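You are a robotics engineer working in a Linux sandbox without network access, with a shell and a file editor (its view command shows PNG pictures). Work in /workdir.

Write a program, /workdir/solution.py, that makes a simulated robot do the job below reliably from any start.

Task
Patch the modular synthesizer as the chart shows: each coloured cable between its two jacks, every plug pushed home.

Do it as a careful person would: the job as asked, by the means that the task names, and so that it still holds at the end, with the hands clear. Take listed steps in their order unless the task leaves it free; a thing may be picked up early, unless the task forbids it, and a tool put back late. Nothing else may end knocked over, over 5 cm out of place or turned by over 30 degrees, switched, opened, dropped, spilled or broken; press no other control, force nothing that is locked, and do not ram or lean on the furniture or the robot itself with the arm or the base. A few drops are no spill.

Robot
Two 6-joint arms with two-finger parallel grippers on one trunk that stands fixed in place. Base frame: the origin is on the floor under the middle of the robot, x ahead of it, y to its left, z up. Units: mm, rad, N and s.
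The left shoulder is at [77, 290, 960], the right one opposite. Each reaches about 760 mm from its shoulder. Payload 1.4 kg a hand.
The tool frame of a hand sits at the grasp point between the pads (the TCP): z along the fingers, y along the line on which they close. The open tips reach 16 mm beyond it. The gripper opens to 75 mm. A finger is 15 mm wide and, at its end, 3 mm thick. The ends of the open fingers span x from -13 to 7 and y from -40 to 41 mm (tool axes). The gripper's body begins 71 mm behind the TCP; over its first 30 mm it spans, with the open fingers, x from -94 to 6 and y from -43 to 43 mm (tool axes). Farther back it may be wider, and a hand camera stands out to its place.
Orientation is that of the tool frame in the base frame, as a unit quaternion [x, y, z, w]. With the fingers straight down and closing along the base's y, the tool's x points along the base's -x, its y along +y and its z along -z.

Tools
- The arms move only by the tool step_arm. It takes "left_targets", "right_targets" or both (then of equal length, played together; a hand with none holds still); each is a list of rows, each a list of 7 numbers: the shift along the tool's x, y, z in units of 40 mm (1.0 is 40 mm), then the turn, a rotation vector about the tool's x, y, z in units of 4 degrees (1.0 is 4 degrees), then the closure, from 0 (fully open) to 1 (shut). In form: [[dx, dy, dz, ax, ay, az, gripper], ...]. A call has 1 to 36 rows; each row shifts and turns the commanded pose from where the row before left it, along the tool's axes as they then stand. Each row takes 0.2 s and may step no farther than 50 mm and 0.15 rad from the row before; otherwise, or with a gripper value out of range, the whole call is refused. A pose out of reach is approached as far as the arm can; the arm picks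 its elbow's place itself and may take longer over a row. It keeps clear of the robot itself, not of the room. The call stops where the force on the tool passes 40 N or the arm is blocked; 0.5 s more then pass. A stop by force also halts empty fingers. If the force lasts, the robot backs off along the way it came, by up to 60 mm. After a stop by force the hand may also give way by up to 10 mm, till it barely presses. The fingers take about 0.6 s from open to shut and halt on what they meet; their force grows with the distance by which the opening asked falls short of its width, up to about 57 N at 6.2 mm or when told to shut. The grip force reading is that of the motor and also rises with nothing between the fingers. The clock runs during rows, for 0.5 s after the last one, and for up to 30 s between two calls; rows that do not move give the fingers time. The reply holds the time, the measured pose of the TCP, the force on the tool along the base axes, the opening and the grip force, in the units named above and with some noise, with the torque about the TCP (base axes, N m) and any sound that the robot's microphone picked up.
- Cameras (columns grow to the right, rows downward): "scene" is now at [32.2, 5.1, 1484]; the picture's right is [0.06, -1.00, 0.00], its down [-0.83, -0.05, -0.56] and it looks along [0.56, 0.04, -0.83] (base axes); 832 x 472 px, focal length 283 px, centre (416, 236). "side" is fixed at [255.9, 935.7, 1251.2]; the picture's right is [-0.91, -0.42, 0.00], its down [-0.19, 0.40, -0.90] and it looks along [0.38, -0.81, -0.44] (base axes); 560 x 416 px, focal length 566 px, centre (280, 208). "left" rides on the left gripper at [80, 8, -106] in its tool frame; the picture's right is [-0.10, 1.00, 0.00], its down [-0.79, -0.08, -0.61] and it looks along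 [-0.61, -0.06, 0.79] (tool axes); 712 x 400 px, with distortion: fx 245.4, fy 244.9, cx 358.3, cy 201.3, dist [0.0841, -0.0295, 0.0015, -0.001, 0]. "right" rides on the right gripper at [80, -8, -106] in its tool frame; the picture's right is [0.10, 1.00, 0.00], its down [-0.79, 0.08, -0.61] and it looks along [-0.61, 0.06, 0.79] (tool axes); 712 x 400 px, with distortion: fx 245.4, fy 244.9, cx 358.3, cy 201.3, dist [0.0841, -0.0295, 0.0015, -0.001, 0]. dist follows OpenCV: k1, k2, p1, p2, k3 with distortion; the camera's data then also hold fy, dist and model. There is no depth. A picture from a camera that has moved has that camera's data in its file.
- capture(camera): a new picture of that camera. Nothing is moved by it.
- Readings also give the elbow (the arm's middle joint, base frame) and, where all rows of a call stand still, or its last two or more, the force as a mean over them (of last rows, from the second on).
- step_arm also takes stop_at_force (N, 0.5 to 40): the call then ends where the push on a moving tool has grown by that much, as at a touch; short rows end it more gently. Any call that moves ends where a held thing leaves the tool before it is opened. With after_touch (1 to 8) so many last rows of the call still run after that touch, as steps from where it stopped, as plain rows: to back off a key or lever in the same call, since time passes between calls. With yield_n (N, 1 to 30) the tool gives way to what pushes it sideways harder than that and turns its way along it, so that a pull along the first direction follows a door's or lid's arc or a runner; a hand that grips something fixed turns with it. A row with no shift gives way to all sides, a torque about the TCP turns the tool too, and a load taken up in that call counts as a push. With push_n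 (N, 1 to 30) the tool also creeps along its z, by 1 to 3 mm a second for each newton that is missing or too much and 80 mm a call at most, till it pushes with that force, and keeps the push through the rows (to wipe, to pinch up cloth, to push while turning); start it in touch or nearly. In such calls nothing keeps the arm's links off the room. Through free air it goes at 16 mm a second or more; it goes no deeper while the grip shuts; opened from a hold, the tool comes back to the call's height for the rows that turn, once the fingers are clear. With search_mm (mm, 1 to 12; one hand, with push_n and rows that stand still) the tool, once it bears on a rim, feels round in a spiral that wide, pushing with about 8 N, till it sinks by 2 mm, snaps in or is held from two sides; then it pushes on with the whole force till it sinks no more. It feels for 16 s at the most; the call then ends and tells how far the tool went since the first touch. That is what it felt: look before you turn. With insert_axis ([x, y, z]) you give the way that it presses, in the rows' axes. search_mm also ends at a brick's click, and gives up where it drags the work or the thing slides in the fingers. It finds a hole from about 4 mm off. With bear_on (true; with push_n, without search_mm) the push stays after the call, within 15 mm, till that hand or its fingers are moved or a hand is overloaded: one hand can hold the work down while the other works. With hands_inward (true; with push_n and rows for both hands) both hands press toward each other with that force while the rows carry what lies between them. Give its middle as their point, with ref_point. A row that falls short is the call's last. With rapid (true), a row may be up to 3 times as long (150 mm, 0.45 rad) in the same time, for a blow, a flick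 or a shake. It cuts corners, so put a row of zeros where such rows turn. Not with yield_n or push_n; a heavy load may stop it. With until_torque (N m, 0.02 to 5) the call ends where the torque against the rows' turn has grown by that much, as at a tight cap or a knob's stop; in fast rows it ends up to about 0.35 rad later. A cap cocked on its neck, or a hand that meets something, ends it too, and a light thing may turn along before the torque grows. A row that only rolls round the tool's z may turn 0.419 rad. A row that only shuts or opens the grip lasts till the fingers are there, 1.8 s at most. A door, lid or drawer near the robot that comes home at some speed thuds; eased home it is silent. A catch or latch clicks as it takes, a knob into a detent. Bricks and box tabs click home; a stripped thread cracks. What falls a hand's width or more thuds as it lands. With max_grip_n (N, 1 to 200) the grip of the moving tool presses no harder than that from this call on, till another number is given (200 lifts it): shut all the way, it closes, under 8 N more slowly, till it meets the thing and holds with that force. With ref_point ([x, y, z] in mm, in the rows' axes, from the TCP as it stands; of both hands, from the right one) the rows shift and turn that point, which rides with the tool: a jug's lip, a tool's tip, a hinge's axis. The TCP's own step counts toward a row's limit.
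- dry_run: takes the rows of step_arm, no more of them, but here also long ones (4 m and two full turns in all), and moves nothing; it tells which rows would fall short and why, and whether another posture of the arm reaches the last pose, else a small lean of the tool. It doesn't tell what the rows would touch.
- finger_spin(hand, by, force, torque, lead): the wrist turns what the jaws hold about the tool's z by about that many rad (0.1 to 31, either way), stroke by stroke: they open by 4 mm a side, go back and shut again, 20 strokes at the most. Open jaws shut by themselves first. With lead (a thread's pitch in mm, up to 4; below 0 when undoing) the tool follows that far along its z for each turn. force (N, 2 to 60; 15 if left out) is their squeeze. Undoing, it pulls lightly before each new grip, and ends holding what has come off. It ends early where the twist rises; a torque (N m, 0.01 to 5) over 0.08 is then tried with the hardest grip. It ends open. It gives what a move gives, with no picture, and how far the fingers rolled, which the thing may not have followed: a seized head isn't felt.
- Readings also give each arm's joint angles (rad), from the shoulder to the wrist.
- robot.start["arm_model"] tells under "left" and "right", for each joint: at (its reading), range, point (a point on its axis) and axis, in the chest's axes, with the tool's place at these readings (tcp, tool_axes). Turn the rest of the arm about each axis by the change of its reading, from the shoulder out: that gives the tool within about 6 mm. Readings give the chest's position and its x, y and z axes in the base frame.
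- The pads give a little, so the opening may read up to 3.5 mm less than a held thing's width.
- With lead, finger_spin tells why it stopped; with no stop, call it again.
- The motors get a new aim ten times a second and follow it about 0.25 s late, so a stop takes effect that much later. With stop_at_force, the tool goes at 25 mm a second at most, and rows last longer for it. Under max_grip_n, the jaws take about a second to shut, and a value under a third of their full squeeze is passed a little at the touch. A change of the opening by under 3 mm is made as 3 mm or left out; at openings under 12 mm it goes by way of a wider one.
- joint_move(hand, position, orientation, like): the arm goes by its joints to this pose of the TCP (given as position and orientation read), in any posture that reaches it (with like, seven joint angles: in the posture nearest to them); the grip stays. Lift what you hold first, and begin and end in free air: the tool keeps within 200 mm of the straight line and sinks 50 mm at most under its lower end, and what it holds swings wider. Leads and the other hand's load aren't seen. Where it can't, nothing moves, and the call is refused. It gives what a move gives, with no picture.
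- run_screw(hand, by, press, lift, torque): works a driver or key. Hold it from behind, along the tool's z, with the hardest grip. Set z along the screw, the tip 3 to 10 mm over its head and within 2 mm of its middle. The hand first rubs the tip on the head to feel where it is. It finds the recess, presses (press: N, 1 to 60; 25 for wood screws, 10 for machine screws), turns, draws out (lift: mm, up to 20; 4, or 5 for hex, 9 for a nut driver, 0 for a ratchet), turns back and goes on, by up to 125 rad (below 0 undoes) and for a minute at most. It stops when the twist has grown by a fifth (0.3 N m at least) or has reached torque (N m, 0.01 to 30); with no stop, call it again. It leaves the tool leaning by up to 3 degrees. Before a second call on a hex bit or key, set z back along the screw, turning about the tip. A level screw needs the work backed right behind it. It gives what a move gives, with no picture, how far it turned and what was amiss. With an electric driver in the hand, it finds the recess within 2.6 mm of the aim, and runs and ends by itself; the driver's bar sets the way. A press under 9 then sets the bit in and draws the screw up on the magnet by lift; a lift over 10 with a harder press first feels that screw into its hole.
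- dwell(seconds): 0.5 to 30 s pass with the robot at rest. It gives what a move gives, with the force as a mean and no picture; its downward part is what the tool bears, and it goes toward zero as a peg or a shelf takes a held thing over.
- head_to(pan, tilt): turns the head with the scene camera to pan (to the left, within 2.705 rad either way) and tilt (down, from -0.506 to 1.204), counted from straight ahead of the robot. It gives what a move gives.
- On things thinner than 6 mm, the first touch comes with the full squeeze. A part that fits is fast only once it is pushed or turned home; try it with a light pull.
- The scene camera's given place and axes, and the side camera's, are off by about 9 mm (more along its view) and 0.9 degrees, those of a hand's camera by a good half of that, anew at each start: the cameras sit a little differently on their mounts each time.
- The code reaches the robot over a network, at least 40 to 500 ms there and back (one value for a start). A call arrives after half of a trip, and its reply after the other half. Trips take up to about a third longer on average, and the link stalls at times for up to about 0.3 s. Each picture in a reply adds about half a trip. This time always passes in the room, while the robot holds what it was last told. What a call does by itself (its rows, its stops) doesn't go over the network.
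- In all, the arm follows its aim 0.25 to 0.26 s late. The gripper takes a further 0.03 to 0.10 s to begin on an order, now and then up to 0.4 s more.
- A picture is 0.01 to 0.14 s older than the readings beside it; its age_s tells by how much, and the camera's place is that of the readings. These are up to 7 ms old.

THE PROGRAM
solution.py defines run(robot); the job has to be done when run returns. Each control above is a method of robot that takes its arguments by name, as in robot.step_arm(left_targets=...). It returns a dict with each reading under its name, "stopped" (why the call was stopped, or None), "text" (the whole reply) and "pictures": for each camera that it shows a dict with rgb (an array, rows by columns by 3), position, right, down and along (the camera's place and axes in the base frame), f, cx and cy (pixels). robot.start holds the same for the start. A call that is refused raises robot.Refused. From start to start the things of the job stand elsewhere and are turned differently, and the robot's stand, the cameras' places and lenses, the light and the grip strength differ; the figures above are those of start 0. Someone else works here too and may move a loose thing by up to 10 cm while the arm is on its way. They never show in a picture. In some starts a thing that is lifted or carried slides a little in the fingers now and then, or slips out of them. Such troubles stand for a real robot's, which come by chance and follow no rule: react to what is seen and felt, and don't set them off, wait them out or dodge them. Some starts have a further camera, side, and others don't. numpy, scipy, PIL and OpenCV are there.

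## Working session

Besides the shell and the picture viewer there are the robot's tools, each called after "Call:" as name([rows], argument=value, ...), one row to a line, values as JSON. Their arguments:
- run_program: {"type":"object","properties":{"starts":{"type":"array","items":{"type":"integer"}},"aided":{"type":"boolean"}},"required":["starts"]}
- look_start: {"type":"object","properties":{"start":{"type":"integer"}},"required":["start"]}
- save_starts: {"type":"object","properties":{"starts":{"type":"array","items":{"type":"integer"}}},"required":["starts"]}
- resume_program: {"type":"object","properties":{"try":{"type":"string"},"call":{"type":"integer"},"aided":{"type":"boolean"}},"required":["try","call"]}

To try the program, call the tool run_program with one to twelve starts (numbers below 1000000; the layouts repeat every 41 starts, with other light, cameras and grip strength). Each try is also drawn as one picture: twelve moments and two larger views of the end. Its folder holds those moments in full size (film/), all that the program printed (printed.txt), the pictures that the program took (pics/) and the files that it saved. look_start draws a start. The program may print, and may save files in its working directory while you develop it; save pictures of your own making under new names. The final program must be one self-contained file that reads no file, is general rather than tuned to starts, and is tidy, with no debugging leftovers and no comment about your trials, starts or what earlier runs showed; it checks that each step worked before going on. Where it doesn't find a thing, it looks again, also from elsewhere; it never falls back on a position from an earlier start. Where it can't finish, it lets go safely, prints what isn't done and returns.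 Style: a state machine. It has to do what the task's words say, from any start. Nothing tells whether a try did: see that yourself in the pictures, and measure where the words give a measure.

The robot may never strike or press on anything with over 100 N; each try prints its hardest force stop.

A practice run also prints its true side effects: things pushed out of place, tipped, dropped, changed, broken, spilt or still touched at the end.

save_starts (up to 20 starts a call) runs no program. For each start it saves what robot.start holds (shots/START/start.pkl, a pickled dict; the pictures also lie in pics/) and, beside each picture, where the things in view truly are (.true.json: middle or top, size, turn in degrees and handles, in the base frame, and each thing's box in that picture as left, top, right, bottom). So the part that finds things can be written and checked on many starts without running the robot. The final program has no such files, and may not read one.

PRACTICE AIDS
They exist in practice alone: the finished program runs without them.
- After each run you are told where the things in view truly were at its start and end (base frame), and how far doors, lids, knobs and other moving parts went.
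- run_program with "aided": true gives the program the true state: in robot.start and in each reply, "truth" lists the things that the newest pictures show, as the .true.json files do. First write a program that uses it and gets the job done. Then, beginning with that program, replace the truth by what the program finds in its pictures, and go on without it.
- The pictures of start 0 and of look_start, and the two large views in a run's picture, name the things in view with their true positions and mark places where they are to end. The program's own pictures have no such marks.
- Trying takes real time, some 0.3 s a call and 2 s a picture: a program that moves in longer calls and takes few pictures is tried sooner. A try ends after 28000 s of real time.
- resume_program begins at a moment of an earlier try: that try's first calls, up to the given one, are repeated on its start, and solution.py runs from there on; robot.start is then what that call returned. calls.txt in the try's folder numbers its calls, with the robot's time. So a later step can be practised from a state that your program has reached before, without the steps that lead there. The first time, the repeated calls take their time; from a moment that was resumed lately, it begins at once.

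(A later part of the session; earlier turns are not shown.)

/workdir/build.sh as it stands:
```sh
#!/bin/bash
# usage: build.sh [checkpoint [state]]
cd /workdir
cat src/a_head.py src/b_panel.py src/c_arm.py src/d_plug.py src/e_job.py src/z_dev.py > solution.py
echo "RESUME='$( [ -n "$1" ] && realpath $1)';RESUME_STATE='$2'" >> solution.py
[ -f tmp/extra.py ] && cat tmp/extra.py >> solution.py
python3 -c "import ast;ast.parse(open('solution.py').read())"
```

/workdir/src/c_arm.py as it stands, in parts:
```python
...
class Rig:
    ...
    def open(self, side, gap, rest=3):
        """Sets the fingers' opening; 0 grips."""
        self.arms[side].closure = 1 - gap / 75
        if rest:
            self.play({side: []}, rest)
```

Call:
run_program(starts=[285521,293568,226917,227781,392770,425461,271303,728530,914760], aided=false)

```text
start 285521: the program ran to its end; ended at 889 s after 466 calls; force stops 0; side effects: none; picture: runs/052_start285521/film.png
truly, at the start (base frame, mm): yellow synth cable middle [545.0, -10.0, 751.0]; yellow mini plug middle [432.0, -17.0, 754.0], turned -77.0 degrees; yellow mini plug middle [441.0, -52.0, 754.0], turned -77.0 degrees; red synth cable middle [560.0, -78.0, 751.0]; red mini plug middle [448.0, -86.0, 754.0], turned -77.0 degrees; red mini plug middle [456.0, -121.0, 754.0], turned -77.0 degrees; blue synth cable middle [592.0, -214.0, 751.0]; blue mini plug middle [480.0, -222.0, 754.0], turned -77.0 degrees; blue mini plug middle [488.0, -257.0, 754.0], turned -77.0 degrees; green synth cable middle [529.0, 58.0, 751.0]; green mini plug middle [417.0, 51.0, 754.0], turned -77.0 degrees; green mini plug middle [425.0, 16.0, 754.0], turned -77.0 degrees; purple synth cable middle [576.0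, -146.0, 751.0]; purple mini plug middle [464.0, -154.0, 754.0], turned -77.0 degrees; purple mini plug middle [472.0, -189.0, 754.0], turned -77.0 degrees; modular gain knob middle [600.0, 176.0, 796.0], turned to 218.0 degrees (shut 0.0, open 270.0)
truly, at the end (base frame, mm): yellow synth cable middle [592.0, 431.0, 827.0]; yellow mini plug middle [527.0, 395.0, 799.0], turned 3.0 degrees; yellow mini plug middle [531.0, 461.0, 799.0], turned 88.0 degrees; red synth cable middle [588.0, 366.0, 826.0]; red mini plug middle [523.0, 329.0, 799.0], turned 3.0 degrees; red mini plug middle [525.0, 362.0, 799.0], turned 56.0 degrees; blue synth cable middle [577.0, 256.0, 827.0]; blue mini plug middle [515.0, 197.0, 799.0], turned -1.0 degrees; blue mini plug middle [521.0, 296.0, 799.0], turned 78.0 degrees; green synth cable middle [585.0, 352.0, 814.0]; green mini plug middle [519.0, 263.0, 799.0], turned -2.0 degrees; green mini plug middle [572.0, 442.0, 799.0], turned 76.0 degrees; purple synth cable middle [596.0, 235.0, 820.0]; purple mini plug middle [556.0, 178.0, 799.0], turned -3.0 degrees; purple mini plug middle [517.0, 230.0, 799.0], turned 62.0 degrees; modular tempo knob middle [616.0, 439.0, 796.0], turned to 70.0 degrees (shut 0.0, open 270.0)
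truly, parts that move: modular gain knob turns from 0 (shut) to 270 (open) degrees: 218 at the start, 218 to 218 on the way, 218 at the end; modular tempo knob turns from 0 (shut) to 270 (open) degrees: 70 at the start, 70 to 70 on the way, 70 at the end; modular decay knob turns from 0 (shut) to 270 (open) degrees: 181 at the start, 181 to 181 on the way, 181 at the end; modular tune knob turns from 0 (shut) to 270 (open) degrees: 107 at the start, 107 to 107 on the way, 107 at the end; modular cutoff knob turns from 0 (shut) to 270 (open) degrees: 144 at the start, 144 to 144 on the way, 144 at the end
The patch is complete.

start 293568: the program ran to its end; ended at 754 s after 459 calls; force stops 0; side effects: none; picture: runs/052_start293568/film.png
truly, at the start (base frame, mm): yellow synth cable middle [522.0, 27.0, 751.0]; yellow mini plug middle [411.0, 41.0, 754.0], turned -88.0 degrees; yellow mini plug middle [412.0, 6.0, 754.0], turned -88.0 degrees; red synth cable middle [524.0, -43.0, 751.0]; red mini plug middle [413.0, -28.0, 754.0], turned -88.0 degrees; red mini plug middle [414.0, -64.0, 754.0], turned -88.0 degrees; blue synth cable middle [529.0, -183.0, 751.0]; blue mini plug middle [417.0, -168.0, 754.0], turned -88.0 degrees; blue mini plug middle [418.0, -204.0, 754.0], turned -88.0 degrees; green synth cable middle [520.0, 97.0, 751.0]; green mini plug middle [409.0, 111.0, 754.0], turned -88.0 degrees; green mini plug middle [410.0, 76.0, 754.0], turned -88.0 degrees; purple synth cable middle [526.0, -113.0, 751.0]; purple mini plug middle [415.0, -98.0, 754.0], turned -88.0 degrees; purple mini plug middle [416.0, -134.0, 754.0], turned -88.0 degrees; cable board middle [497.0, -44.0, 744.0], turned -88.0 degrees
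truly, at the end (base frame, mm): yellow synth cable middle [497.0, 480.0, 830.0]; yellow mini plug middle [437.0, 431.0, 799.0], turned 3.0 degrees; yellow mini plug middle [429.0, 497.0, 799.0], turned 67.0 degrees; red synth cable middle [508.0, 408.0, 824.0]; red mini plug middle [446.0, 366.0, 799.0], turned 16.0 degrees; red mini plug middle [441.0, 398.0, 799.0], turned 74.0 degrees; blue synth cable middle [519.0, 299.0, 833.0]; blue mini plug middle [463.0, 235.0, 799.0], turned 9.0 degrees; blue mini plug middle [450.0, 333.0, 799.0], turned 74.0 degrees; green synth cable middle [503.0, 400.0, 815.0]; green mini plug middle [454.0, 300.0, 799.0], turned 0.0 degrees; green mini plug middle [472.0, 486.0, 799.0], turned 77.0 degrees; purple synth cable middle [530.0, 291.0, 823.0]; purple mini plug middle [506.0, 224.0, 799.0], turned 7.0 degrees; purple mini plug middle [458.0, 267.0, 799.0], turned 68.0 degrees; modular tempo knob middle [516.0, 491.0, 796.0], turned to 70.0 degrees (shut 0.0, open 270.0)
truly, parts that move: modular tempo knob turns from 0 (shut) to 270 (open) degrees: 70 at the start, 70 to 70 on the way, 70 at the end; modular gain knob turns from 0 (shut) to 270 (open) degrees: 218 at the start, 218 to 218 on the way, 218 at the end; modular cutoff knob turns from 0 (shut) to 270 (open) degrees: 144 at the start, 144 to 144 on the way, 144 at the end; modular decay knob turns from 0 (shut) to 270 (open) degrees: 181 at the start, 181 to 181 on the way, 181 at the end; modular tune knob turns from 0 (shut) to 270 (open) degrees: 107 at the start, 107 to 107 on the way, 107 at the end
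The patch is complete.

start 226917: the program ran to its end; ended at 810 s after 493 calls; force stops 0; side effects: none; picture: runs/052_start226917/film.png
truly, at the start (base frame, mm): yellow synth cable middle [477.0, 27.0, 751.0]; yellow mini plug middle [372.0, 67.0, 754.0], turned -102.0 degrees; yellow mini plug middle [365.0, 32.0, 754.0], turned -102.0 degrees; red synth cable middle [463.0, -42.0, 751.0]; red mini plug middle [358.0, -2.0, 754.0], turned -102.0 degrees; red mini plug middle [351.0, -37.0, 754.0], turned -102.0 degrees; blue synth cable middle [435.0, -179.0, 751.0]; blue mini plug middle [330.0, -139.0, 754.0], turned -102.0 degrees; blue mini plug middle [322.0, -174.0, 754.0], turned -102.0 degrees; green synth cable middle [492.0, 95.0, 751.0]; green mini plug middle [387.0, 135.0, 754.0], turned -102.0 degrees; green mini plug middle [379.0, 100.0, 754.0], turned -102.0 degrees; purple synth cable middle [449.0, -110.0, 751.0]; purple mini plug middle [344.0, -70.0, 754.0], turned -102.0 degrees; purple mini plug middle [337.0, -106.0, 754.0], turned -102.0 degrees; cable board middle [437.0, -36.0, 744.0], turned -102.0 degrees
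truly, at the end (base frame, mm): yellow synth cable middle [541.0, 497.0, 831.0]; yellow mini plug middle [478.0, 453.0, 799.0], turned -1.0 degrees; yellow mini plug middle [475.0, 519.0, 799.0], turned 62.0 degrees; red synth cable middle [545.0, 424.0, 825.0]; red mini plug middle [482.0, 387.0, 799.0], turned 3.0 degrees; red mini plug middle [480.0, 420.0, 799.0], turned 61.0 degrees; blue synth cable middle [543.0, 320.0, 827.0]; blue mini plug middle [488.0, 256.0, 799.0], turned -5.0 degrees; blue mini plug middle [483.0, 354.0, 799.0], turned 69.0 degrees; green synth cable middle [541.0, 415.0, 815.0]; green mini plug middle [485.0, 321.0, 799.0], turned 0.0 degrees; green mini plug middle [518.0, 505.0, 799.0], turned 53.0 degrees; purple synth cable middle [564.0, 301.0, 820.0]; purple mini plug middle [531.0, 241.0, 799.0], turned 3.0 degrees; purple mini plug middle [487.0, 288.0, 799.0], turned 68.0 degrees; modular synthesizer middle [532.0, 373.0, 765.0], turned -87.0 degrees
truly, parts that move: modular decay knob turns from 0 (shut) to 270 (open) degrees: 181 at the start, 181 to 181 on the way, 181 at the end; modular gain knob turns from 0 (shut) to 270 (open) degrees: 218 at the start, 218 to 218 on the way, 218 at the end; modular cutoff knob turns from 0 (shut) to 270 (open) degrees: 144 at the start, 144 to 144 on the way, 144 at the end; modular tune knob turns from 0 (shut) to 270 (open) degrees: 107 at the start, 107 to 107 on the way, 107 at the end; modular tempo knob turns from 0 (shut) to 270 (open) degrees: 70 at the start, 70 to 70 on the way, 70 at the end
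The patch is complete.

start 227781: the program ran to its end; ended at 702 s after 475 calls; force stops 0; side effects: none; picture: runs/052_start227781/film.png
truly, at the start (base frame, mm): yellow synth cable middle [494.0, -80.0, 751.0]; yellow mini plug middle [383.0, -66.0, 754.0], turned -88.0 degrees; yellow mini plug middle [384.0, -102.0, 754.0], turned -88.0 degrees; red synth cable middle [497.0, -149.0, 751.0]; red mini plug middle [385.0, -136.0, 754.0], turned -88.0 degrees; red mini plug middle [386.0, -172.0, 754.0], turned -88.0 degrees; blue synth cable middle [502.0, -289.0, 751.0]; blue mini plug middle [390.0, -276.0, 754.0], turned -88.0 degrees; blue mini plug middle [392.0, -311.0, 754.0], turned -88.0 degrees; green synth cable middle [492.0, -10.0, 751.0]; green mini plug middle [380.0, 4.0, 754.0], turned -88.0 degrees; green mini plug middle [381.0, -32.0, 754.0], turned -88.0 degrees; purple synth cable middle [499.0, -220.0, 751.0]; purple mini plug middle [388.0, -206.0, 754.0], turned -88.0 degrees; purple mini plug middle [389.0, -242.0, 754.0], turned -88.0 degrees; modular gain knob middle [530.0, 147.0, 796.0], turned to 218.0 degrees (shut 0.0, open 270.0)
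truly, at the end (base frame, mm): yellow synth cable middle [509.0, 401.0, 828.0]; yellow mini plug middle [443.0, 361.0, 799.0], turned -1.0 degrees; yellow mini plug middle [443.0, 427.0, 799.0], turned 58.0 degrees; red synth cable middle [508.0, 332.0, 826.0]; red mini plug middle [443.0, 295.0, 799.0], turned 1.0 degrees; red mini plug middle [443.0, 328.0, 799.0], turned 63.0 degrees; blue synth cable middle [501.0, 225.0, 828.0]; blue mini plug middle [444.0, 163.0, 799.0], turned 7.0 degrees; blue mini plug middle [443.0, 262.0, 799.0], turned 65.0 degrees; green synth cable middle [505.0, 322.0, 815.0]; green mini plug middle [443.0, 229.0, 799.0], turned -3.0 degrees; green mini plug middle [485.0, 411.0, 799.0], turned 63.0 degrees; purple synth cable middle [522.0, 205.0, 820.0]; purple mini plug middle [486.0, 147.0, 799.0], turned -1.0 degrees; purple mini plug middle [444.0, 196.0, 799.0], turned 62.0 degrees; modular tempo knob middle [529.0, 411.0, 796.0], turned to 70.0 degrees (shut 0.0, open 270.0)
truly, parts that move: modular gain knob turns from 0 (shut) to 270 (open) degrees: 218 at the start, 218 to 218 on the way, 218 at the end; modular tempo knob turns from 0 (shut) to 270 (open) degrees: 70 at the start, 70 to 70 on the way, 70 at the end; modular decay knob turns from 0 (shut) to 270 (open) degrees: 181 at the start, 181 to 181 on the way, 181 at the end; modular cutoff knob turns from 0 (shut) to 270 (open) degrees: 144 at the start, 144 to 144 on the way, 144 at the end; modular tune knob turns from 0 (shut) to 270 (open) degrees: 107 at the start, 107 to 107 on the way, 107 at the end
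The patch is complete.

start 392770: the program ran to its end; ended at 820 s after 504 calls; force stops 0; side effects: none; picture: runs/052_start392770/film.png
truly, at the start (base frame, mm): yellow synth cable middle [474.0, 38.0, 751.0]; yellow mini plug middle [362.0, 34.0, 754.0], turned -79.0 degrees; yellow mini plug middle [368.0, -1.0, 754.0], turned -79.0 degrees; red synth cable middle [487.0, -31.0, 751.0]; red mini plug middle [375.0, -34.0, 754.0], turned -79.0 degrees; red mini plug middle [382.0, -70.0, 754.0], turned -79.0 degrees; blue synth cable middle [514.0, -169.0, 751.0]; blue mini plug middle [401.0, -172.0, 754.0], turned -79.0 degrees; blue mini plug middle [408.0, -207.0, 754.0], turned -79.0 degrees; green synth cable middle [461.0, 106.0, 751.0]; green mini plug middle [349.0, 103.0, 754.0], turned -79.0 degrees; green mini plug middle [355.0, 68.0, 754.0], turned -79.0 degrees; purple synth cable middle [500.0, -100.0, 751.0]; purple mini plug middle [388.0, -103.0, 754.0], turned -79.0 degrees; purple mini plug middle [395.0, -138.0, 754.0], turned -79.0 degrees; modular gain knob middle [525.0, 230.0, 796.0], turned to 218.0 degrees (shut 0.0, open 270.0)
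truly, at the end (base frame, mm): yellow synth cable middle [552.0, 486.0, 831.0]; yellow mini plug middle [481.0, 456.0, 799.0], turned -6.0 degrees; yellow mini plug middle [493.0, 521.0, 799.0], turned 52.0 degrees; red synth cable middle [539.0, 412.0, 824.0]; red mini plug middle [468.0, 392.0, 799.0], turned -14.0 degrees; red mini plug middle [474.0, 424.0, 799.0], turned 55.0 degrees; blue synth cable middle [512.0, 311.0, 828.0]; blue mini plug middle [444.0, 262.0, 799.0], turned -7.0 degrees; blue mini plug middle [462.0, 359.0, 799.0], turned 59.0 degrees; green synth cable middle [534.0, 405.0, 815.0]; green mini plug middle [456.0, 327.0, 799.0], turned -13.0 degrees; green mini plug middle [531.0, 497.0, 799.0], turned 53.0 degrees; purple synth cable middle [528.0, 288.0, 820.0]; purple mini plug middle [482.0, 238.0, 799.0], turned -6.0 degrees; purple mini plug middle [450.0, 294.0, 799.0], turned 58.0 degrees; modular synthesizer middle [514.0, 366.0, 765.0], turned -101.0 degrees
truly, parts that move: modular gain knob turns from 0 (shut) to 270 (open) degrees: 218 at the start, 218 to 218 on the way, 218 at the end; modular cutoff knob turns from 0 (shut) to 270 (open) degrees: 144 at the start, 144 to 144 on the way, 144 at the end; modular tune knob turns from 0 (shut) to 270 (open) degrees: 107 at the start, 107 to 107 on the way, 107 at the end; modular decay knob turns from 0 (shut) to 270 (open) degrees: 181 at the start, 181 to 181 on the way, 181 at the end; modular tempo knob turns from 0 (shut) to 270 (open) degrees: 70 at the start, 70 to 70 on the way, 70 at the end
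The patch is complete.

start 425461: the program ran to its end; ended at 271 s after 112 calls; force stops 0; side effects: none; picture: runs/052_start425461/film.png
truly, at the start (base frame, mm): yellow synth cable middle [539.0, 50.0, 751.0]; yellow mini plug middle [427.0, 66.0, 754.0], turned -89.0 degrees; yellow mini plug middle [428.0, 30.0, 754.0], turned -89.0 degrees; red synth cable middle [540.0, -20.0, 751.0]; red mini plug middle [429.0, -4.0, 754.0], turned -89.0 degrees; red mini plug middle [429.0, -40.0, 754.0], turned -89.0 degrees; blue synth cable middle [542.0, -160.0, 751.0]; blue mini plug middle [431.0, -144.0, 754.0], turned -89.0 degrees; blue mini plug middle [432.0, -180.0, 754.0], turned -89.0 degrees; green synth cable middle [538.0, 120.0, 751.0]; green mini plug middle [426.0, 136.0, 754.0], turned -89.0 degrees; green mini plug middle [427.0, 100.0, 754.0], turned -89.0 degrees; purple synth cable middle [541.0, -90.0, 751.0]; purple mini plug middle [430.0, -74.0, 754.0], turned -89.0 degrees; purple mini plug middle [430.0, -110.0, 754.0], turned -89.0 degrees; modular gain knob middle [494.0, 225.0, 796.0], turned to 218.0 degrees (shut 0.0, open 270.0)
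truly, at the end (base frame, mm): yellow synth cable middle [539.0, 50.0, 751.0]; yellow mini plug middle [427.0, 66.0, 754.0], turned -89.0 degrees; yellow mini plug middle [428.0, 30.0, 754.0], turned -89.0 degrees; red synth cable middle [540.0, -20.0, 751.0]; red mini plug middle [429.0, -4.0, 754.0], turned -89.0 degrees; red mini plug middle [429.0, -40.0, 754.0], turned -89.0 degrees; blue synth cable middle [542.0, -160.0, 751.0]; blue mini plug middle [431.0, -144.0, 754.0], turned -89.0 degrees; blue mini plug middle [432.0, -180.0, 754.0], turned -89.0 degrees; green synth cable middle [538.0, 120.0, 751.0]; green mini plug middle [426.0, 136.0, 754.0], turned -89.0 degrees; green mini plug middle [427.0, 100.0, 754.0], turned -89.0 degrees; purple synth cable middle [541.0, -90.0, 751.0]; purple mini plug middle [430.0, -74.0, 754.0], turned -89.0 degrees; purple mini plug middle [430.0, -110.0, 754.0], turned -89.0 degrees; modular synthesizer middle [484.0, 362.0, 765.0], turned -101.0 degrees
truly, parts that move: modular gain knob turns from 0 (shut) to 270 (open) degrees: 218 at the start, 218 to 218 on the way, 218 at the end; modular cutoff knob turns from 0 (shut) to 270 (open) degrees: 144 at the start, 144 to 144 on the way, 144 at the end; modular tune knob turns from 0 (shut) to 270 (open) degrees: 107 at the start, 107 to 107 on the way, 107 at the end; modular decay knob turns from 0 (shut) to 270 (open) degrees: 181 at the start, 181 to 181 on the way, 181 at the end
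start, calibrate: a hand was stopped on its way
start, calibrate: a hand was stopped on its way
start, calibrate: a hand was stopped on its way
Not done: green in ENVELOPE GATE, green in STEPS CLOCK, yellow in OSCILLATOR PITCH, yellow in STEPS PITCH, red in FILTER INPUT, red in OSCILLATOR RAMP, purple in VOLUME LEVEL, purple in ENVELOPE OUTPUT, blue in VOLUME INPUT, blue in FILTER OUTPUT

start 271303: the program ran to its end; ended at 759 s after 484 calls; force stops 0; side effects: none; picture: runs/052_start271303/film.png
truly, at the start (base frame, mm): yellow synth cable middle [567.0, 20.0, 751.0]; yellow mini plug middle [459.0, 53.0, 754.0], turned -98.0 degrees; yellow mini plug middle [454.0, 18.0, 754.0], turned -98.0 degrees; red synth cable middle [557.0, -49.0, 751.0]; red mini plug middle [450.0, -16.0, 754.0], turned -98.0 degrees; red mini plug middle [445.0, -52.0, 754.0], turned -98.0 degrees; blue synth cable middle [538.0, -188.0, 751.0]; blue mini plug middle [430.0, -155.0, 754.0], turned -98.0 degrees; blue mini plug middle [426.0, -190.0, 754.0], turned -98.0 degrees; green synth cable middle [576.0, 90.0, 751.0]; green mini plug middle [469.0, 123.0, 754.0], turned -98.0 degrees; green mini plug middle [464.0, 87.0, 754.0], turned -98.0 degrees; purple synth cable middle [547.0, -118.0, 751.0]; purple mini plug middle [440.0, -85.0, 754.0], turned -98.0 degrees; purple mini plug middle [435.0, -121.0, 754.0], turned -98.0 degrees; cable board middle [530.0, -45.0, 744.0], turned -98.0 degrees
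truly, at the end (base frame, mm): yellow synth cable middle [609.0, 472.0, 822.0]; yellow mini plug middle [541.0, 440.0, 799.0], turned -8.0 degrees; yellow mini plug middle [550.0, 506.0, 799.0], turned 54.0 degrees; red synth cable middle [601.0, 401.0, 825.0]; red mini plug middle [532.0, 375.0, 799.0], turned -9.0 degrees; red mini plug middle [537.0, 408.0, 799.0], turned 57.0 degrees; blue synth cable middle [580.0, 298.0, 828.0]; blue mini plug middle [515.0, 244.0, 799.0], turned -8.0 degrees; blue mini plug middle [528.0, 342.0, 799.0], turned 64.0 degrees; green synth cable middle [579.0, 406.0, 819.0]; green mini plug middle [589.0, 484.0, 799.0], turned -8.0 degrees; green mini plug middle [523.0, 309.0, 799.0], turned -8.0 degrees; purple synth cable middle [598.0, 276.0, 821.0]; purple mini plug middle [554.0, 222.0, 799.0], turned -10.0 degrees; purple mini plug middle [519.0, 277.0, 799.0], turned 81.0 degrees; modular synthesizer middle [580.0, 352.0, 765.0], turned -98.0 degrees
truly, parts that move: modular decay knob turns from 0 (shut) to 270 (open) degrees: 181 at the start, 181 to 181 on the way, 181 at the end; modular cutoff knob turns from 0 (shut) to 270 (open) degrees: 144 at the start, 144 to 144 on the way, 144 at the end; modular tempo knob turns from 0 (shut) to 270 (open) degrees: 70 at the start, 70 to 70 on the way, 70 at the end; modular tune knob turns from 0 (shut) to 270 (open) degrees: 107 at the start, 107 to 107 on the way, 107 at the end; modular gain knob turns from 0 (shut) to 270 (open) degrees: 218 at the start, 218 to 218 on the way, 218 at the end
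The patch is complete.

start 728530: the program ran to its end; ended at 750 s after 535 calls; force stops 0; side effects: none; picture: runs/052_start728530/film.png
truly, at the start (base frame, mm): yellow synth cable middle [545.0, -34.0, 751.0]; yellow mini plug middle [434.0, -22.0, 754.0], turned -87.0 degrees; yellow mini plug middle [435.0, -58.0, 754.0], turned -87.0 degrees; red synth cable middle [549.0, -104.0, 751.0]; red mini plug middle [437.0, -92.0, 754.0], turned -87.0 degrees; red mini plug middle [439.0, -128.0, 754.0], turned -87.0 degrees; blue synth cable middle [556.0, -244.0, 751.0]; blue mini plug middle [444.0, -232.0, 754.0], turned -87.0 degrees; blue mini plug middle [446.0, -268.0, 754.0], turned -87.0 degrees; green synth cable middle [542.0, 35.0, 751.0]; green mini plug middle [430.0, 48.0, 754.0], turned -87.0 degrees; green mini plug middle [432.0, 12.0, 754.0], turned -87.0 degrees; purple synth cable middle [552.0, -174.0, 751.0]; purple mini plug middle [441.0, -162.0, 754.0], turned -87.0 degrees; purple mini plug middle [442.0, -198.0, 754.0], turned -87.0 degrees; modular gain knob middle [504.0, 155.0, 796.0], turned to 218.0 degrees (shut 0.0, open 270.0)
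truly, at the end (base frame, mm): yellow synth cable middle [552.0, 405.0, 829.0]; yellow mini plug middle [477.0, 385.0, 799.0], turned -19.0 degrees; yellow mini plug middle [494.0, 448.0, 799.0], turned 55.0 degrees; red synth cable middle [531.0, 339.0, 826.0]; red mini plug middle [460.0, 321.0, 799.0], turned -11.0 degrees; red mini plug middle [468.0, 353.0, 799.0], turned 54.0 degrees; blue synth cable middle [497.0, 238.0, 829.0]; blue mini plug middle [426.0, 193.0, 799.0], turned -6.0 degrees; blue mini plug middle [451.0, 289.0, 799.0], turned 48.0 degrees; green synth cable middle [526.0, 331.0, 815.0]; green mini plug middle [443.0, 257.0, 799.0], turned -16.0 degrees; green mini plug middle [530.0, 421.0, 799.0], turned 40.0 degrees; purple synth cable middle [512.0, 214.0, 821.0]; purple mini plug middle [462.0, 166.0, 799.0], turned -23.0 degrees; purple mini plug middle [434.0, 225.0, 799.0], turned 48.0 degrees; modular synthesizer middle [504.0, 292.0, 765.0], turned -105.0 degrees
truly, parts that move: modular gain knob turns from 0 (shut) to 270 (open) degrees: 218 at the start, 218 to 218 on the way, 218 at the end; modular cutoff knob turns from 0 (shut) to 270 (open) degrees: 144 at the start, 144 to 144 on the way, 144 at the end; modular tempo knob turns from 0 (shut) to 270 (open) degrees: 70 at the start, 70 to 70 on the way, 70 at the end; modular tune knob turns from 0 (shut) to 270 (open) degrees: 107 at the start, 107 to 107 on the way, 107 at the end; modular decay knob turns from 0 (shut) to 270 (open) degrees: 181 at the start, 181 to 181 on the way, 181 at the end
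The patch is complete.

start 914760: the program ran to its end; ended at 971 s after 531 calls; force stops 0; side effects: none; picture: runs/052_start914760/film.png
truly, at the start (base frame, mm): yellow synth cable middle [523.0, -58.0, 751.0]; yellow mini plug middle [411.0, -42.0, 754.0], turned -89.0 degrees; yellow mini plug middle [412.0, -78.0, 754.0], turned -89.0 degrees; red synth cable middle [524.0, -128.0, 751.0]; red mini plug middle [413.0, -112.0, 754.0], turned -89.0 degrees; red mini plug middle [414.0, -148.0, 754.0], turned -89.0 degrees; blue synth cable middle [527.0, -268.0, 751.0]; blue mini plug middle [416.0, -252.0, 754.0], turned -89.0 degrees; blue mini plug middle [417.0, -288.0, 754.0], turned -89.0 degrees; green synth cable middle [521.0, 12.0, 751.0]; green mini plug middle [410.0, 28.0, 754.0], turned -89.0 degrees; green mini plug middle [411.0, -8.0, 754.0], turned -89.0 degrees; purple synth cable middle [526.0, -198.0, 751.0]; purple mini plug middle [414.0, -182.0, 754.0], turned -89.0 degrees; purple mini plug middle [415.0, -218.0, 754.0], turned -89.0 degrees; modular gain knob middle [477.0, 129.0, 796.0], turned to 218.0 degrees (shut 0.0, open 270.0)
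truly, at the end (base frame, mm): yellow synth cable middle [534.0, 378.0, 827.0]; yellow mini plug middle [458.0, 359.0, 799.0], turned -17.0 degrees; yellow mini plug middle [478.0, 422.0, 799.0], turned 46.0 degrees; red synth cable middle [512.0, 313.0, 825.0]; red mini plug middle [439.0, 296.0, 799.0], turned -15.0 degrees; red mini plug middle [448.0, 328.0, 799.0], turned 52.0 degrees; blue synth cable middle [472.0, 214.0, 829.0]; blue mini plug middle [399.0, 170.0, 799.0], turned -6.0 degrees; blue mini plug middle [429.0, 265.0, 799.0], turned 56.0 degrees; green synth cable middle [506.0, 304.0, 815.0]; green mini plug middle [419.0, 233.0, 799.0], turned -10.0 degrees; green mini plug middle [513.0, 394.0, 799.0], turned 46.0 degrees; purple synth cable middle [486.0, 190.0, 821.0]; purple mini plug middle [435.0, 142.0, 799.0], turned -6.0 degrees; purple mini plug middle [409.0, 202.0, 799.0], turned 55.0 degrees; modular tempo knob middle [555.0, 381.0, 796.0], turned to 70.0 degrees (shut 0.0, open 270.0)
truly, parts that move: modular gain knob turns from 0 (shut) to 270 (open) degrees: 218 at the start, 218 to 218 on the way, 218 at the end; modular tempo knob turns from 0 (shut) to 270 (open) degrees: 70 at the start, 70 to 70 on the way, 70 at the end; modular cutoff knob turns from 0 (shut) to 270 (open) degrees: 144 at the start, 144 to 144 on the way, 144 at the end; modular tune knob turns from 0 (shut) to 270 (open) degrees: 107 at the start, 107 to 107 on the way, 107 at the end; modular decay knob turns from 0 (shut) to 270 (open) degrees: 181 at the start, 181 to 181 on the way, 181 at the end
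The patch is complete.
```

```bash
cd /workdir && python3 - <<'EOF'
L=[l.split() for l in open('/workdir/runs/052_start425461/calls.txt')]
t=[0]+[float(l[1]) for l in L]
print(' '.join('%s:%.1f%s'%(L[i][0],t[i+1]-t[i],{'capture':'c','head_to':'h'}.get(L[i][3],'')) for i in range(len(L))))
EOF
ls runs/052_start425461/pics | grep png | tr '\n' ' '; ./build.sh; grep -n "would meet" -r runs/*/log.txt | cut -c1-420 | head -5
```

```text
1:2.9 2:1.5h 3:0.4c 4:4.6 5:0.3c 6:4.1 7:0.4c 8:5.2 9:0.4c 10:3.6 11:0.3c 12:4.5 13:0.6c 14:2.8 15:0.3c 16:5.6 17:0.3c 18:3.3 19:0.4c 20:6.1 21:0.4c 22:5.2 23:5.8 24:0.3c 25:3.5 26:0.4c 27:4.8 28:0.3c 29:3.5 30:0.3c 31:2.8 32:0.3c 33:5.5 34:0.4c 35:2.9 36:1.5 37:5.1 38:1.4h 39:0.3c 40:4.6 41:0.3c 42:4.2 43:0.3c 44:5.2 45:0.3c 46:3.6 47:0.3c 48:4.6 49:0.3c 50:2.9 51:0.3c 52:5.6 53:0.3c 54:3.5 55:0.3c 56:6.2 57:0.3c 58:5.2 59:5.8 60:0.4c 61:3.6 62:0.3c 63:4.8 64:0.3c 65:3.4 66:0.3c 67:2.7 68:0.4c 69:5.6 70:0.3c 71:3.1 72:1.5 73:5.1 74:1.4h 75:0.4c 76:4.6 77:0.3c 78:4.2 79:0.3c 80:5.2 81:0.3c 82:3.6 83:0.4c 84:4.6 85:0.4c 86:2.8 87:0.3c 88:5.6 89:0.3c 90:3.3 91:0.4c 92:6.2 93:0.3c 94:5.1 95:5.8 96:0.4c 97:3.5 98:0.3c 99:4.8 100:0.3c 101:3.4 102:0.3c 103:2.8 104:0.3c 105:5.5 106:0.4c 107:3.0 108:1.4 109:1.7 110:5.1 111:1.7 112:1.7
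000_left.png 000_right.png 000_scene.png 000_side.png 003_scene.png 005_left.png 008_left.png 011_left.png 013_left.png 016_left.png 018_left.png 021_left.png 023_left.png 026_left.png 031_right.png 033_right.png 036_right.png 038_right.png 041_right.png 044_right.png 050_scene.png 052_left.png 055_left.png 058_left.png 060_left.png 063_left.png 065_left.png 068_left.png 070_left.png 073_left.png 077_right.png 079_right.png 082_right.png 084_right.png 086_right.png 089_right.png 095_scene.png 097_left.png 099_left.png 102_left.png 104_left.png 106_left.png 109_left.png 111_left.png 113_left.png 116_left.png 119_right.png 122_right.png 124_right.png 126_right.png 128_right.png 131_right.png runs/028_start11056/log.txt:264:[446 t734 w549]    # step_arm {} ['right hand out of reach, approached as far as the arm can: row 8 (row 8: the arm would meet the other arm; short by 8.0 mm and 0.105 rad)']
runs/028_start11056/log.txt:265:[447 t735 w550]    # step_arm {} ['right hand out of reach, approached as far as the arm can: row 1 (row 1: the arm would meet the other arm; short by 17.0 mm and 0.105 rad)']
runs/028_start11056/log.txt:266:[448 t736 w551]    # step_arm {} ['right hand out of reach, approached as far as the arm can: row 1 (row 1: the arm would meet the other arm; short by 18.0 mm and 0.105 rad)']
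runs/028_start11056/log.txt:267:[449 t737 w552]    # step_arm {} ['right hand out of reach, approached as far as the arm can: row 1 (row 1: the arm would meet the other arm; short by 17.0 mm and 0.105 rad)']
runs/028_start11056/log.txt:268:[450 t738 w553]    # step_arm {} ['right hand out of reach, approached as far as the arm can: row 1 (row 1: the arm would meet the other arm; short by 18.0 mm and 0.105 rad)']
```

View /workdir/runs/052_start425461/film.png

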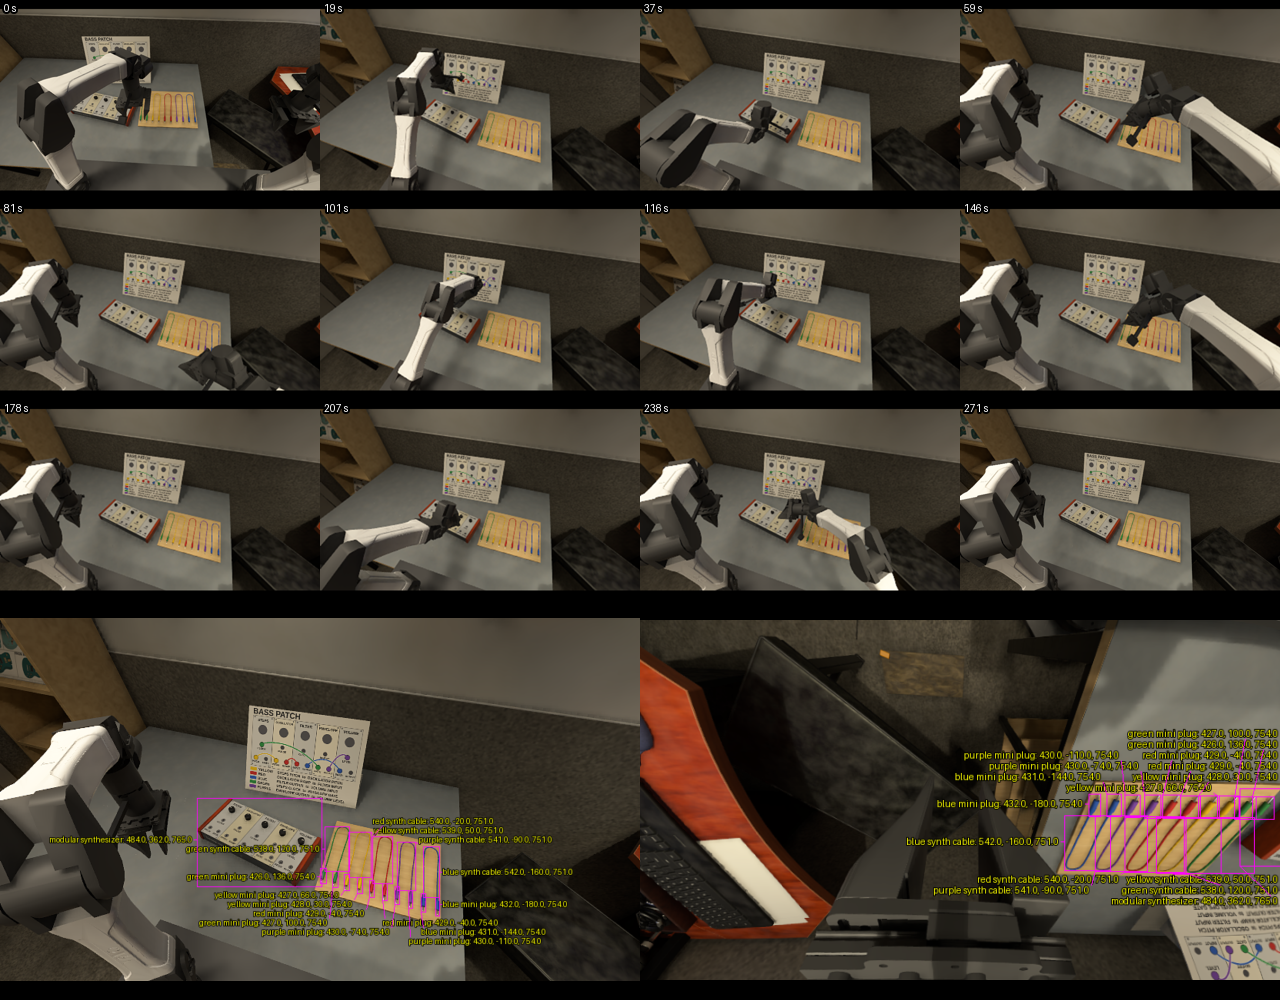

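Call:
run_program(starts=[425461], aided=true)

```text
start 425461: the program ran to its end; ended at 278 s after 120 calls; force stops 0; side effects: none; picture: runs/053_start425461/film.png
truly, at the start (base frame, mm): yellow synth cable middle [539.0, 50.0, 751.0]; yellow mini plug middle [427.0, 66.0, 754.0], turned -89.0 degrees; yellow mini plug middle [428.0, 30.0, 754.0], turned -89.0 degrees; red synth cable middle [540.0, -20.0, 751.0]; red mini plug middle [429.0, -4.0, 754.0], turned -89.0 degrees; red mini plug middle [429.0, -40.0, 754.0], turned -89.0 degrees; blue synth cable middle [542.0, -160.0, 751.0]; blue mini plug middle [431.0, -144.0, 754.0], turned -89.0 degrees; blue mini plug middle [432.0, -180.0, 754.0], turned -89.0 degrees; green synth cable middle [538.0, 120.0, 751.0]; green mini plug middle [426.0, 136.0, 754.0], turned -89.0 degrees; green mini plug middle [427.0, 100.0, 754.0], turned -89.0 degrees; purple synth cable middle [541.0, -90.0, 751.0]; purple mini plug middle [430.0, -74.0, 754.0], turned -89.0 degrees; purple mini plug middle [430.0, -110.0, 754.0], turned -89.0 degrees; modular gain knob middle [494.0, 225.0, 796.0], turned to 218.0 degrees (shut 0.0, open 270.0)
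truly, at the end (base frame, mm): yellow synth cable middle [539.0, 50.0, 751.0]; yellow mini plug middle [427.0, 66.0, 754.0], turned -89.0 degrees; yellow mini plug middle [428.0, 30.0, 754.0], turned -89.0 degrees; red synth cable middle [540.0, -20.0, 751.0]; red mini plug middle [429.0, -4.0, 754.0], turned -89.0 degrees; red mini plug middle [429.0, -40.0, 754.0], turned -89.0 degrees; blue synth cable middle [542.0, -160.0, 751.0]; blue mini plug middle [431.0, -144.0, 754.0], turned -89.0 degrees; blue mini plug middle [432.0, -180.0, 754.0], turned -89.0 degrees; green synth cable middle [538.0, 120.0, 751.0]; green mini plug middle [426.0, 136.0, 754.0], turned -89.0 degrees; green mini plug middle [427.0, 100.0, 754.0], turned -89.0 degrees; purple synth cable middle [541.0, -90.0, 751.0]; purple mini plug middle [430.0, -74.0, 754.0], turned -89.0 degrees; purple mini plug middle [430.0, -110.0, 754.0], turned -89.0 degrees; modular synthesizer middle [484.0, 362.0, 765.0], turned -101.0 degrees
truly, parts that move: modular gain knob turns from 0 (shut) to 270 (open) degrees: 218 at the start, 218 to 218 on the way, 218 at the end; modular cutoff knob turns from 0 (shut) to 270 (open) degrees: 144 at the start, 144 to 144 on the way, 144 at the end; modular tune knob turns from 0 (shut) to 270 (open) degrees: 107 at the start, 107 to 107 on the way, 107 at the end; modular decay knob turns from 0 (shut) to 270 (open) degrees: 181 at the start, 181 to 181 on the way, 181 at the end
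start, calibrate: a hand was stopped on its way
start, calibrate: a hand was stopped on its way
start, calibrate: a hand was stopped on its way
Not done: green in ENVELOPE GATE, green in STEPS CLOCK, yellow in OSCILLATOR PITCH, yellow in STEPS PITCH, red in FILTER INPUT, red in OSCILLATOR RAMP, purple in VOLUME LEVEL, purple in ENVELOPE OUTPUT, blue in VOLUME INPUT, blue in FILTER OUTPUT
```

```bash
cd /workdir; grep '#' runs/053_start425461/log.txt | head -40; tail -30 runs/053_start425461/log.txt
```

```text
[35 t86 w38]    # step_arm {} ['right hand out of reach, approached as far as the arm can: row 9 (row 9: the arm would meet the other arm; short by 10.0 mm and 0.035 rad)']
[73 t174 w72]    # step_arm {} ['right hand out of reach, approached as far as the arm can: row 9 (row 9: the arm would meet the other arm; short by 13.0 mm and 0.035 rad)']
[111 t264 w108]    # step_arm {} ['right hand out of reach, approached as far as the arm can: row 9 (row 9: the arm would meet the other arm; short by 10.0 mm and 0.035 rad)']
[70 t165 w70] marks 23
[72 t171 w72] marks 17
[73 t174 w72]    # step_arm {} ['right hand out of reach, approached as far as the arm can: row 9 (row 9: the arm would meet the other arm; short by 13.0 mm and 0.035 rad)']
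[73 t174 w72] SETBACK calibrate a hand was stopped on its way
[75 t174 w73] ===== recover None
[76 t177 w74] ===== survey None
[79 t183 w76] panel 0.91 [496.54 366.02 795.11] -11.0
[79 t183 w77] chart 0.81
[79 t183 w77] ===== calibrate None
[81 t188 w79] marks 23
[83 t193 w81] marks 17
[85 t198 w83] marks 18
[87 t203 w85] marks 21
[89 t208 w87] marks 9
[91 t211 w88] marks 16
[93 t217 w90] marks 13
[95 t220 w92] marks 15
[97 t227 w94] marks 13
[97 t227 w94] left 9 [1. 1. 1.]
[100 t239 w99] marks 22
[102 t242 w101] marks 16
[104 t248 w103] marks 20
[106 t252 w104] marks 23
[108 t255 w106] marks 23
[110 t261 w108] marks 19
[111 t264 w108]    # step_arm {} ['right hand out of reach, approached as far as the arm can: row 9 (row 9: the arm would meet the other arm; short by 10.0 mm and 0.035 rad)']
[111 t264 w108] SETBACK calibrate a hand was stopped on its way
[113 t264 w109] ===== recover None
[114 t266 w110] ===== finish None
[118 t273 w113] ===== report None
```

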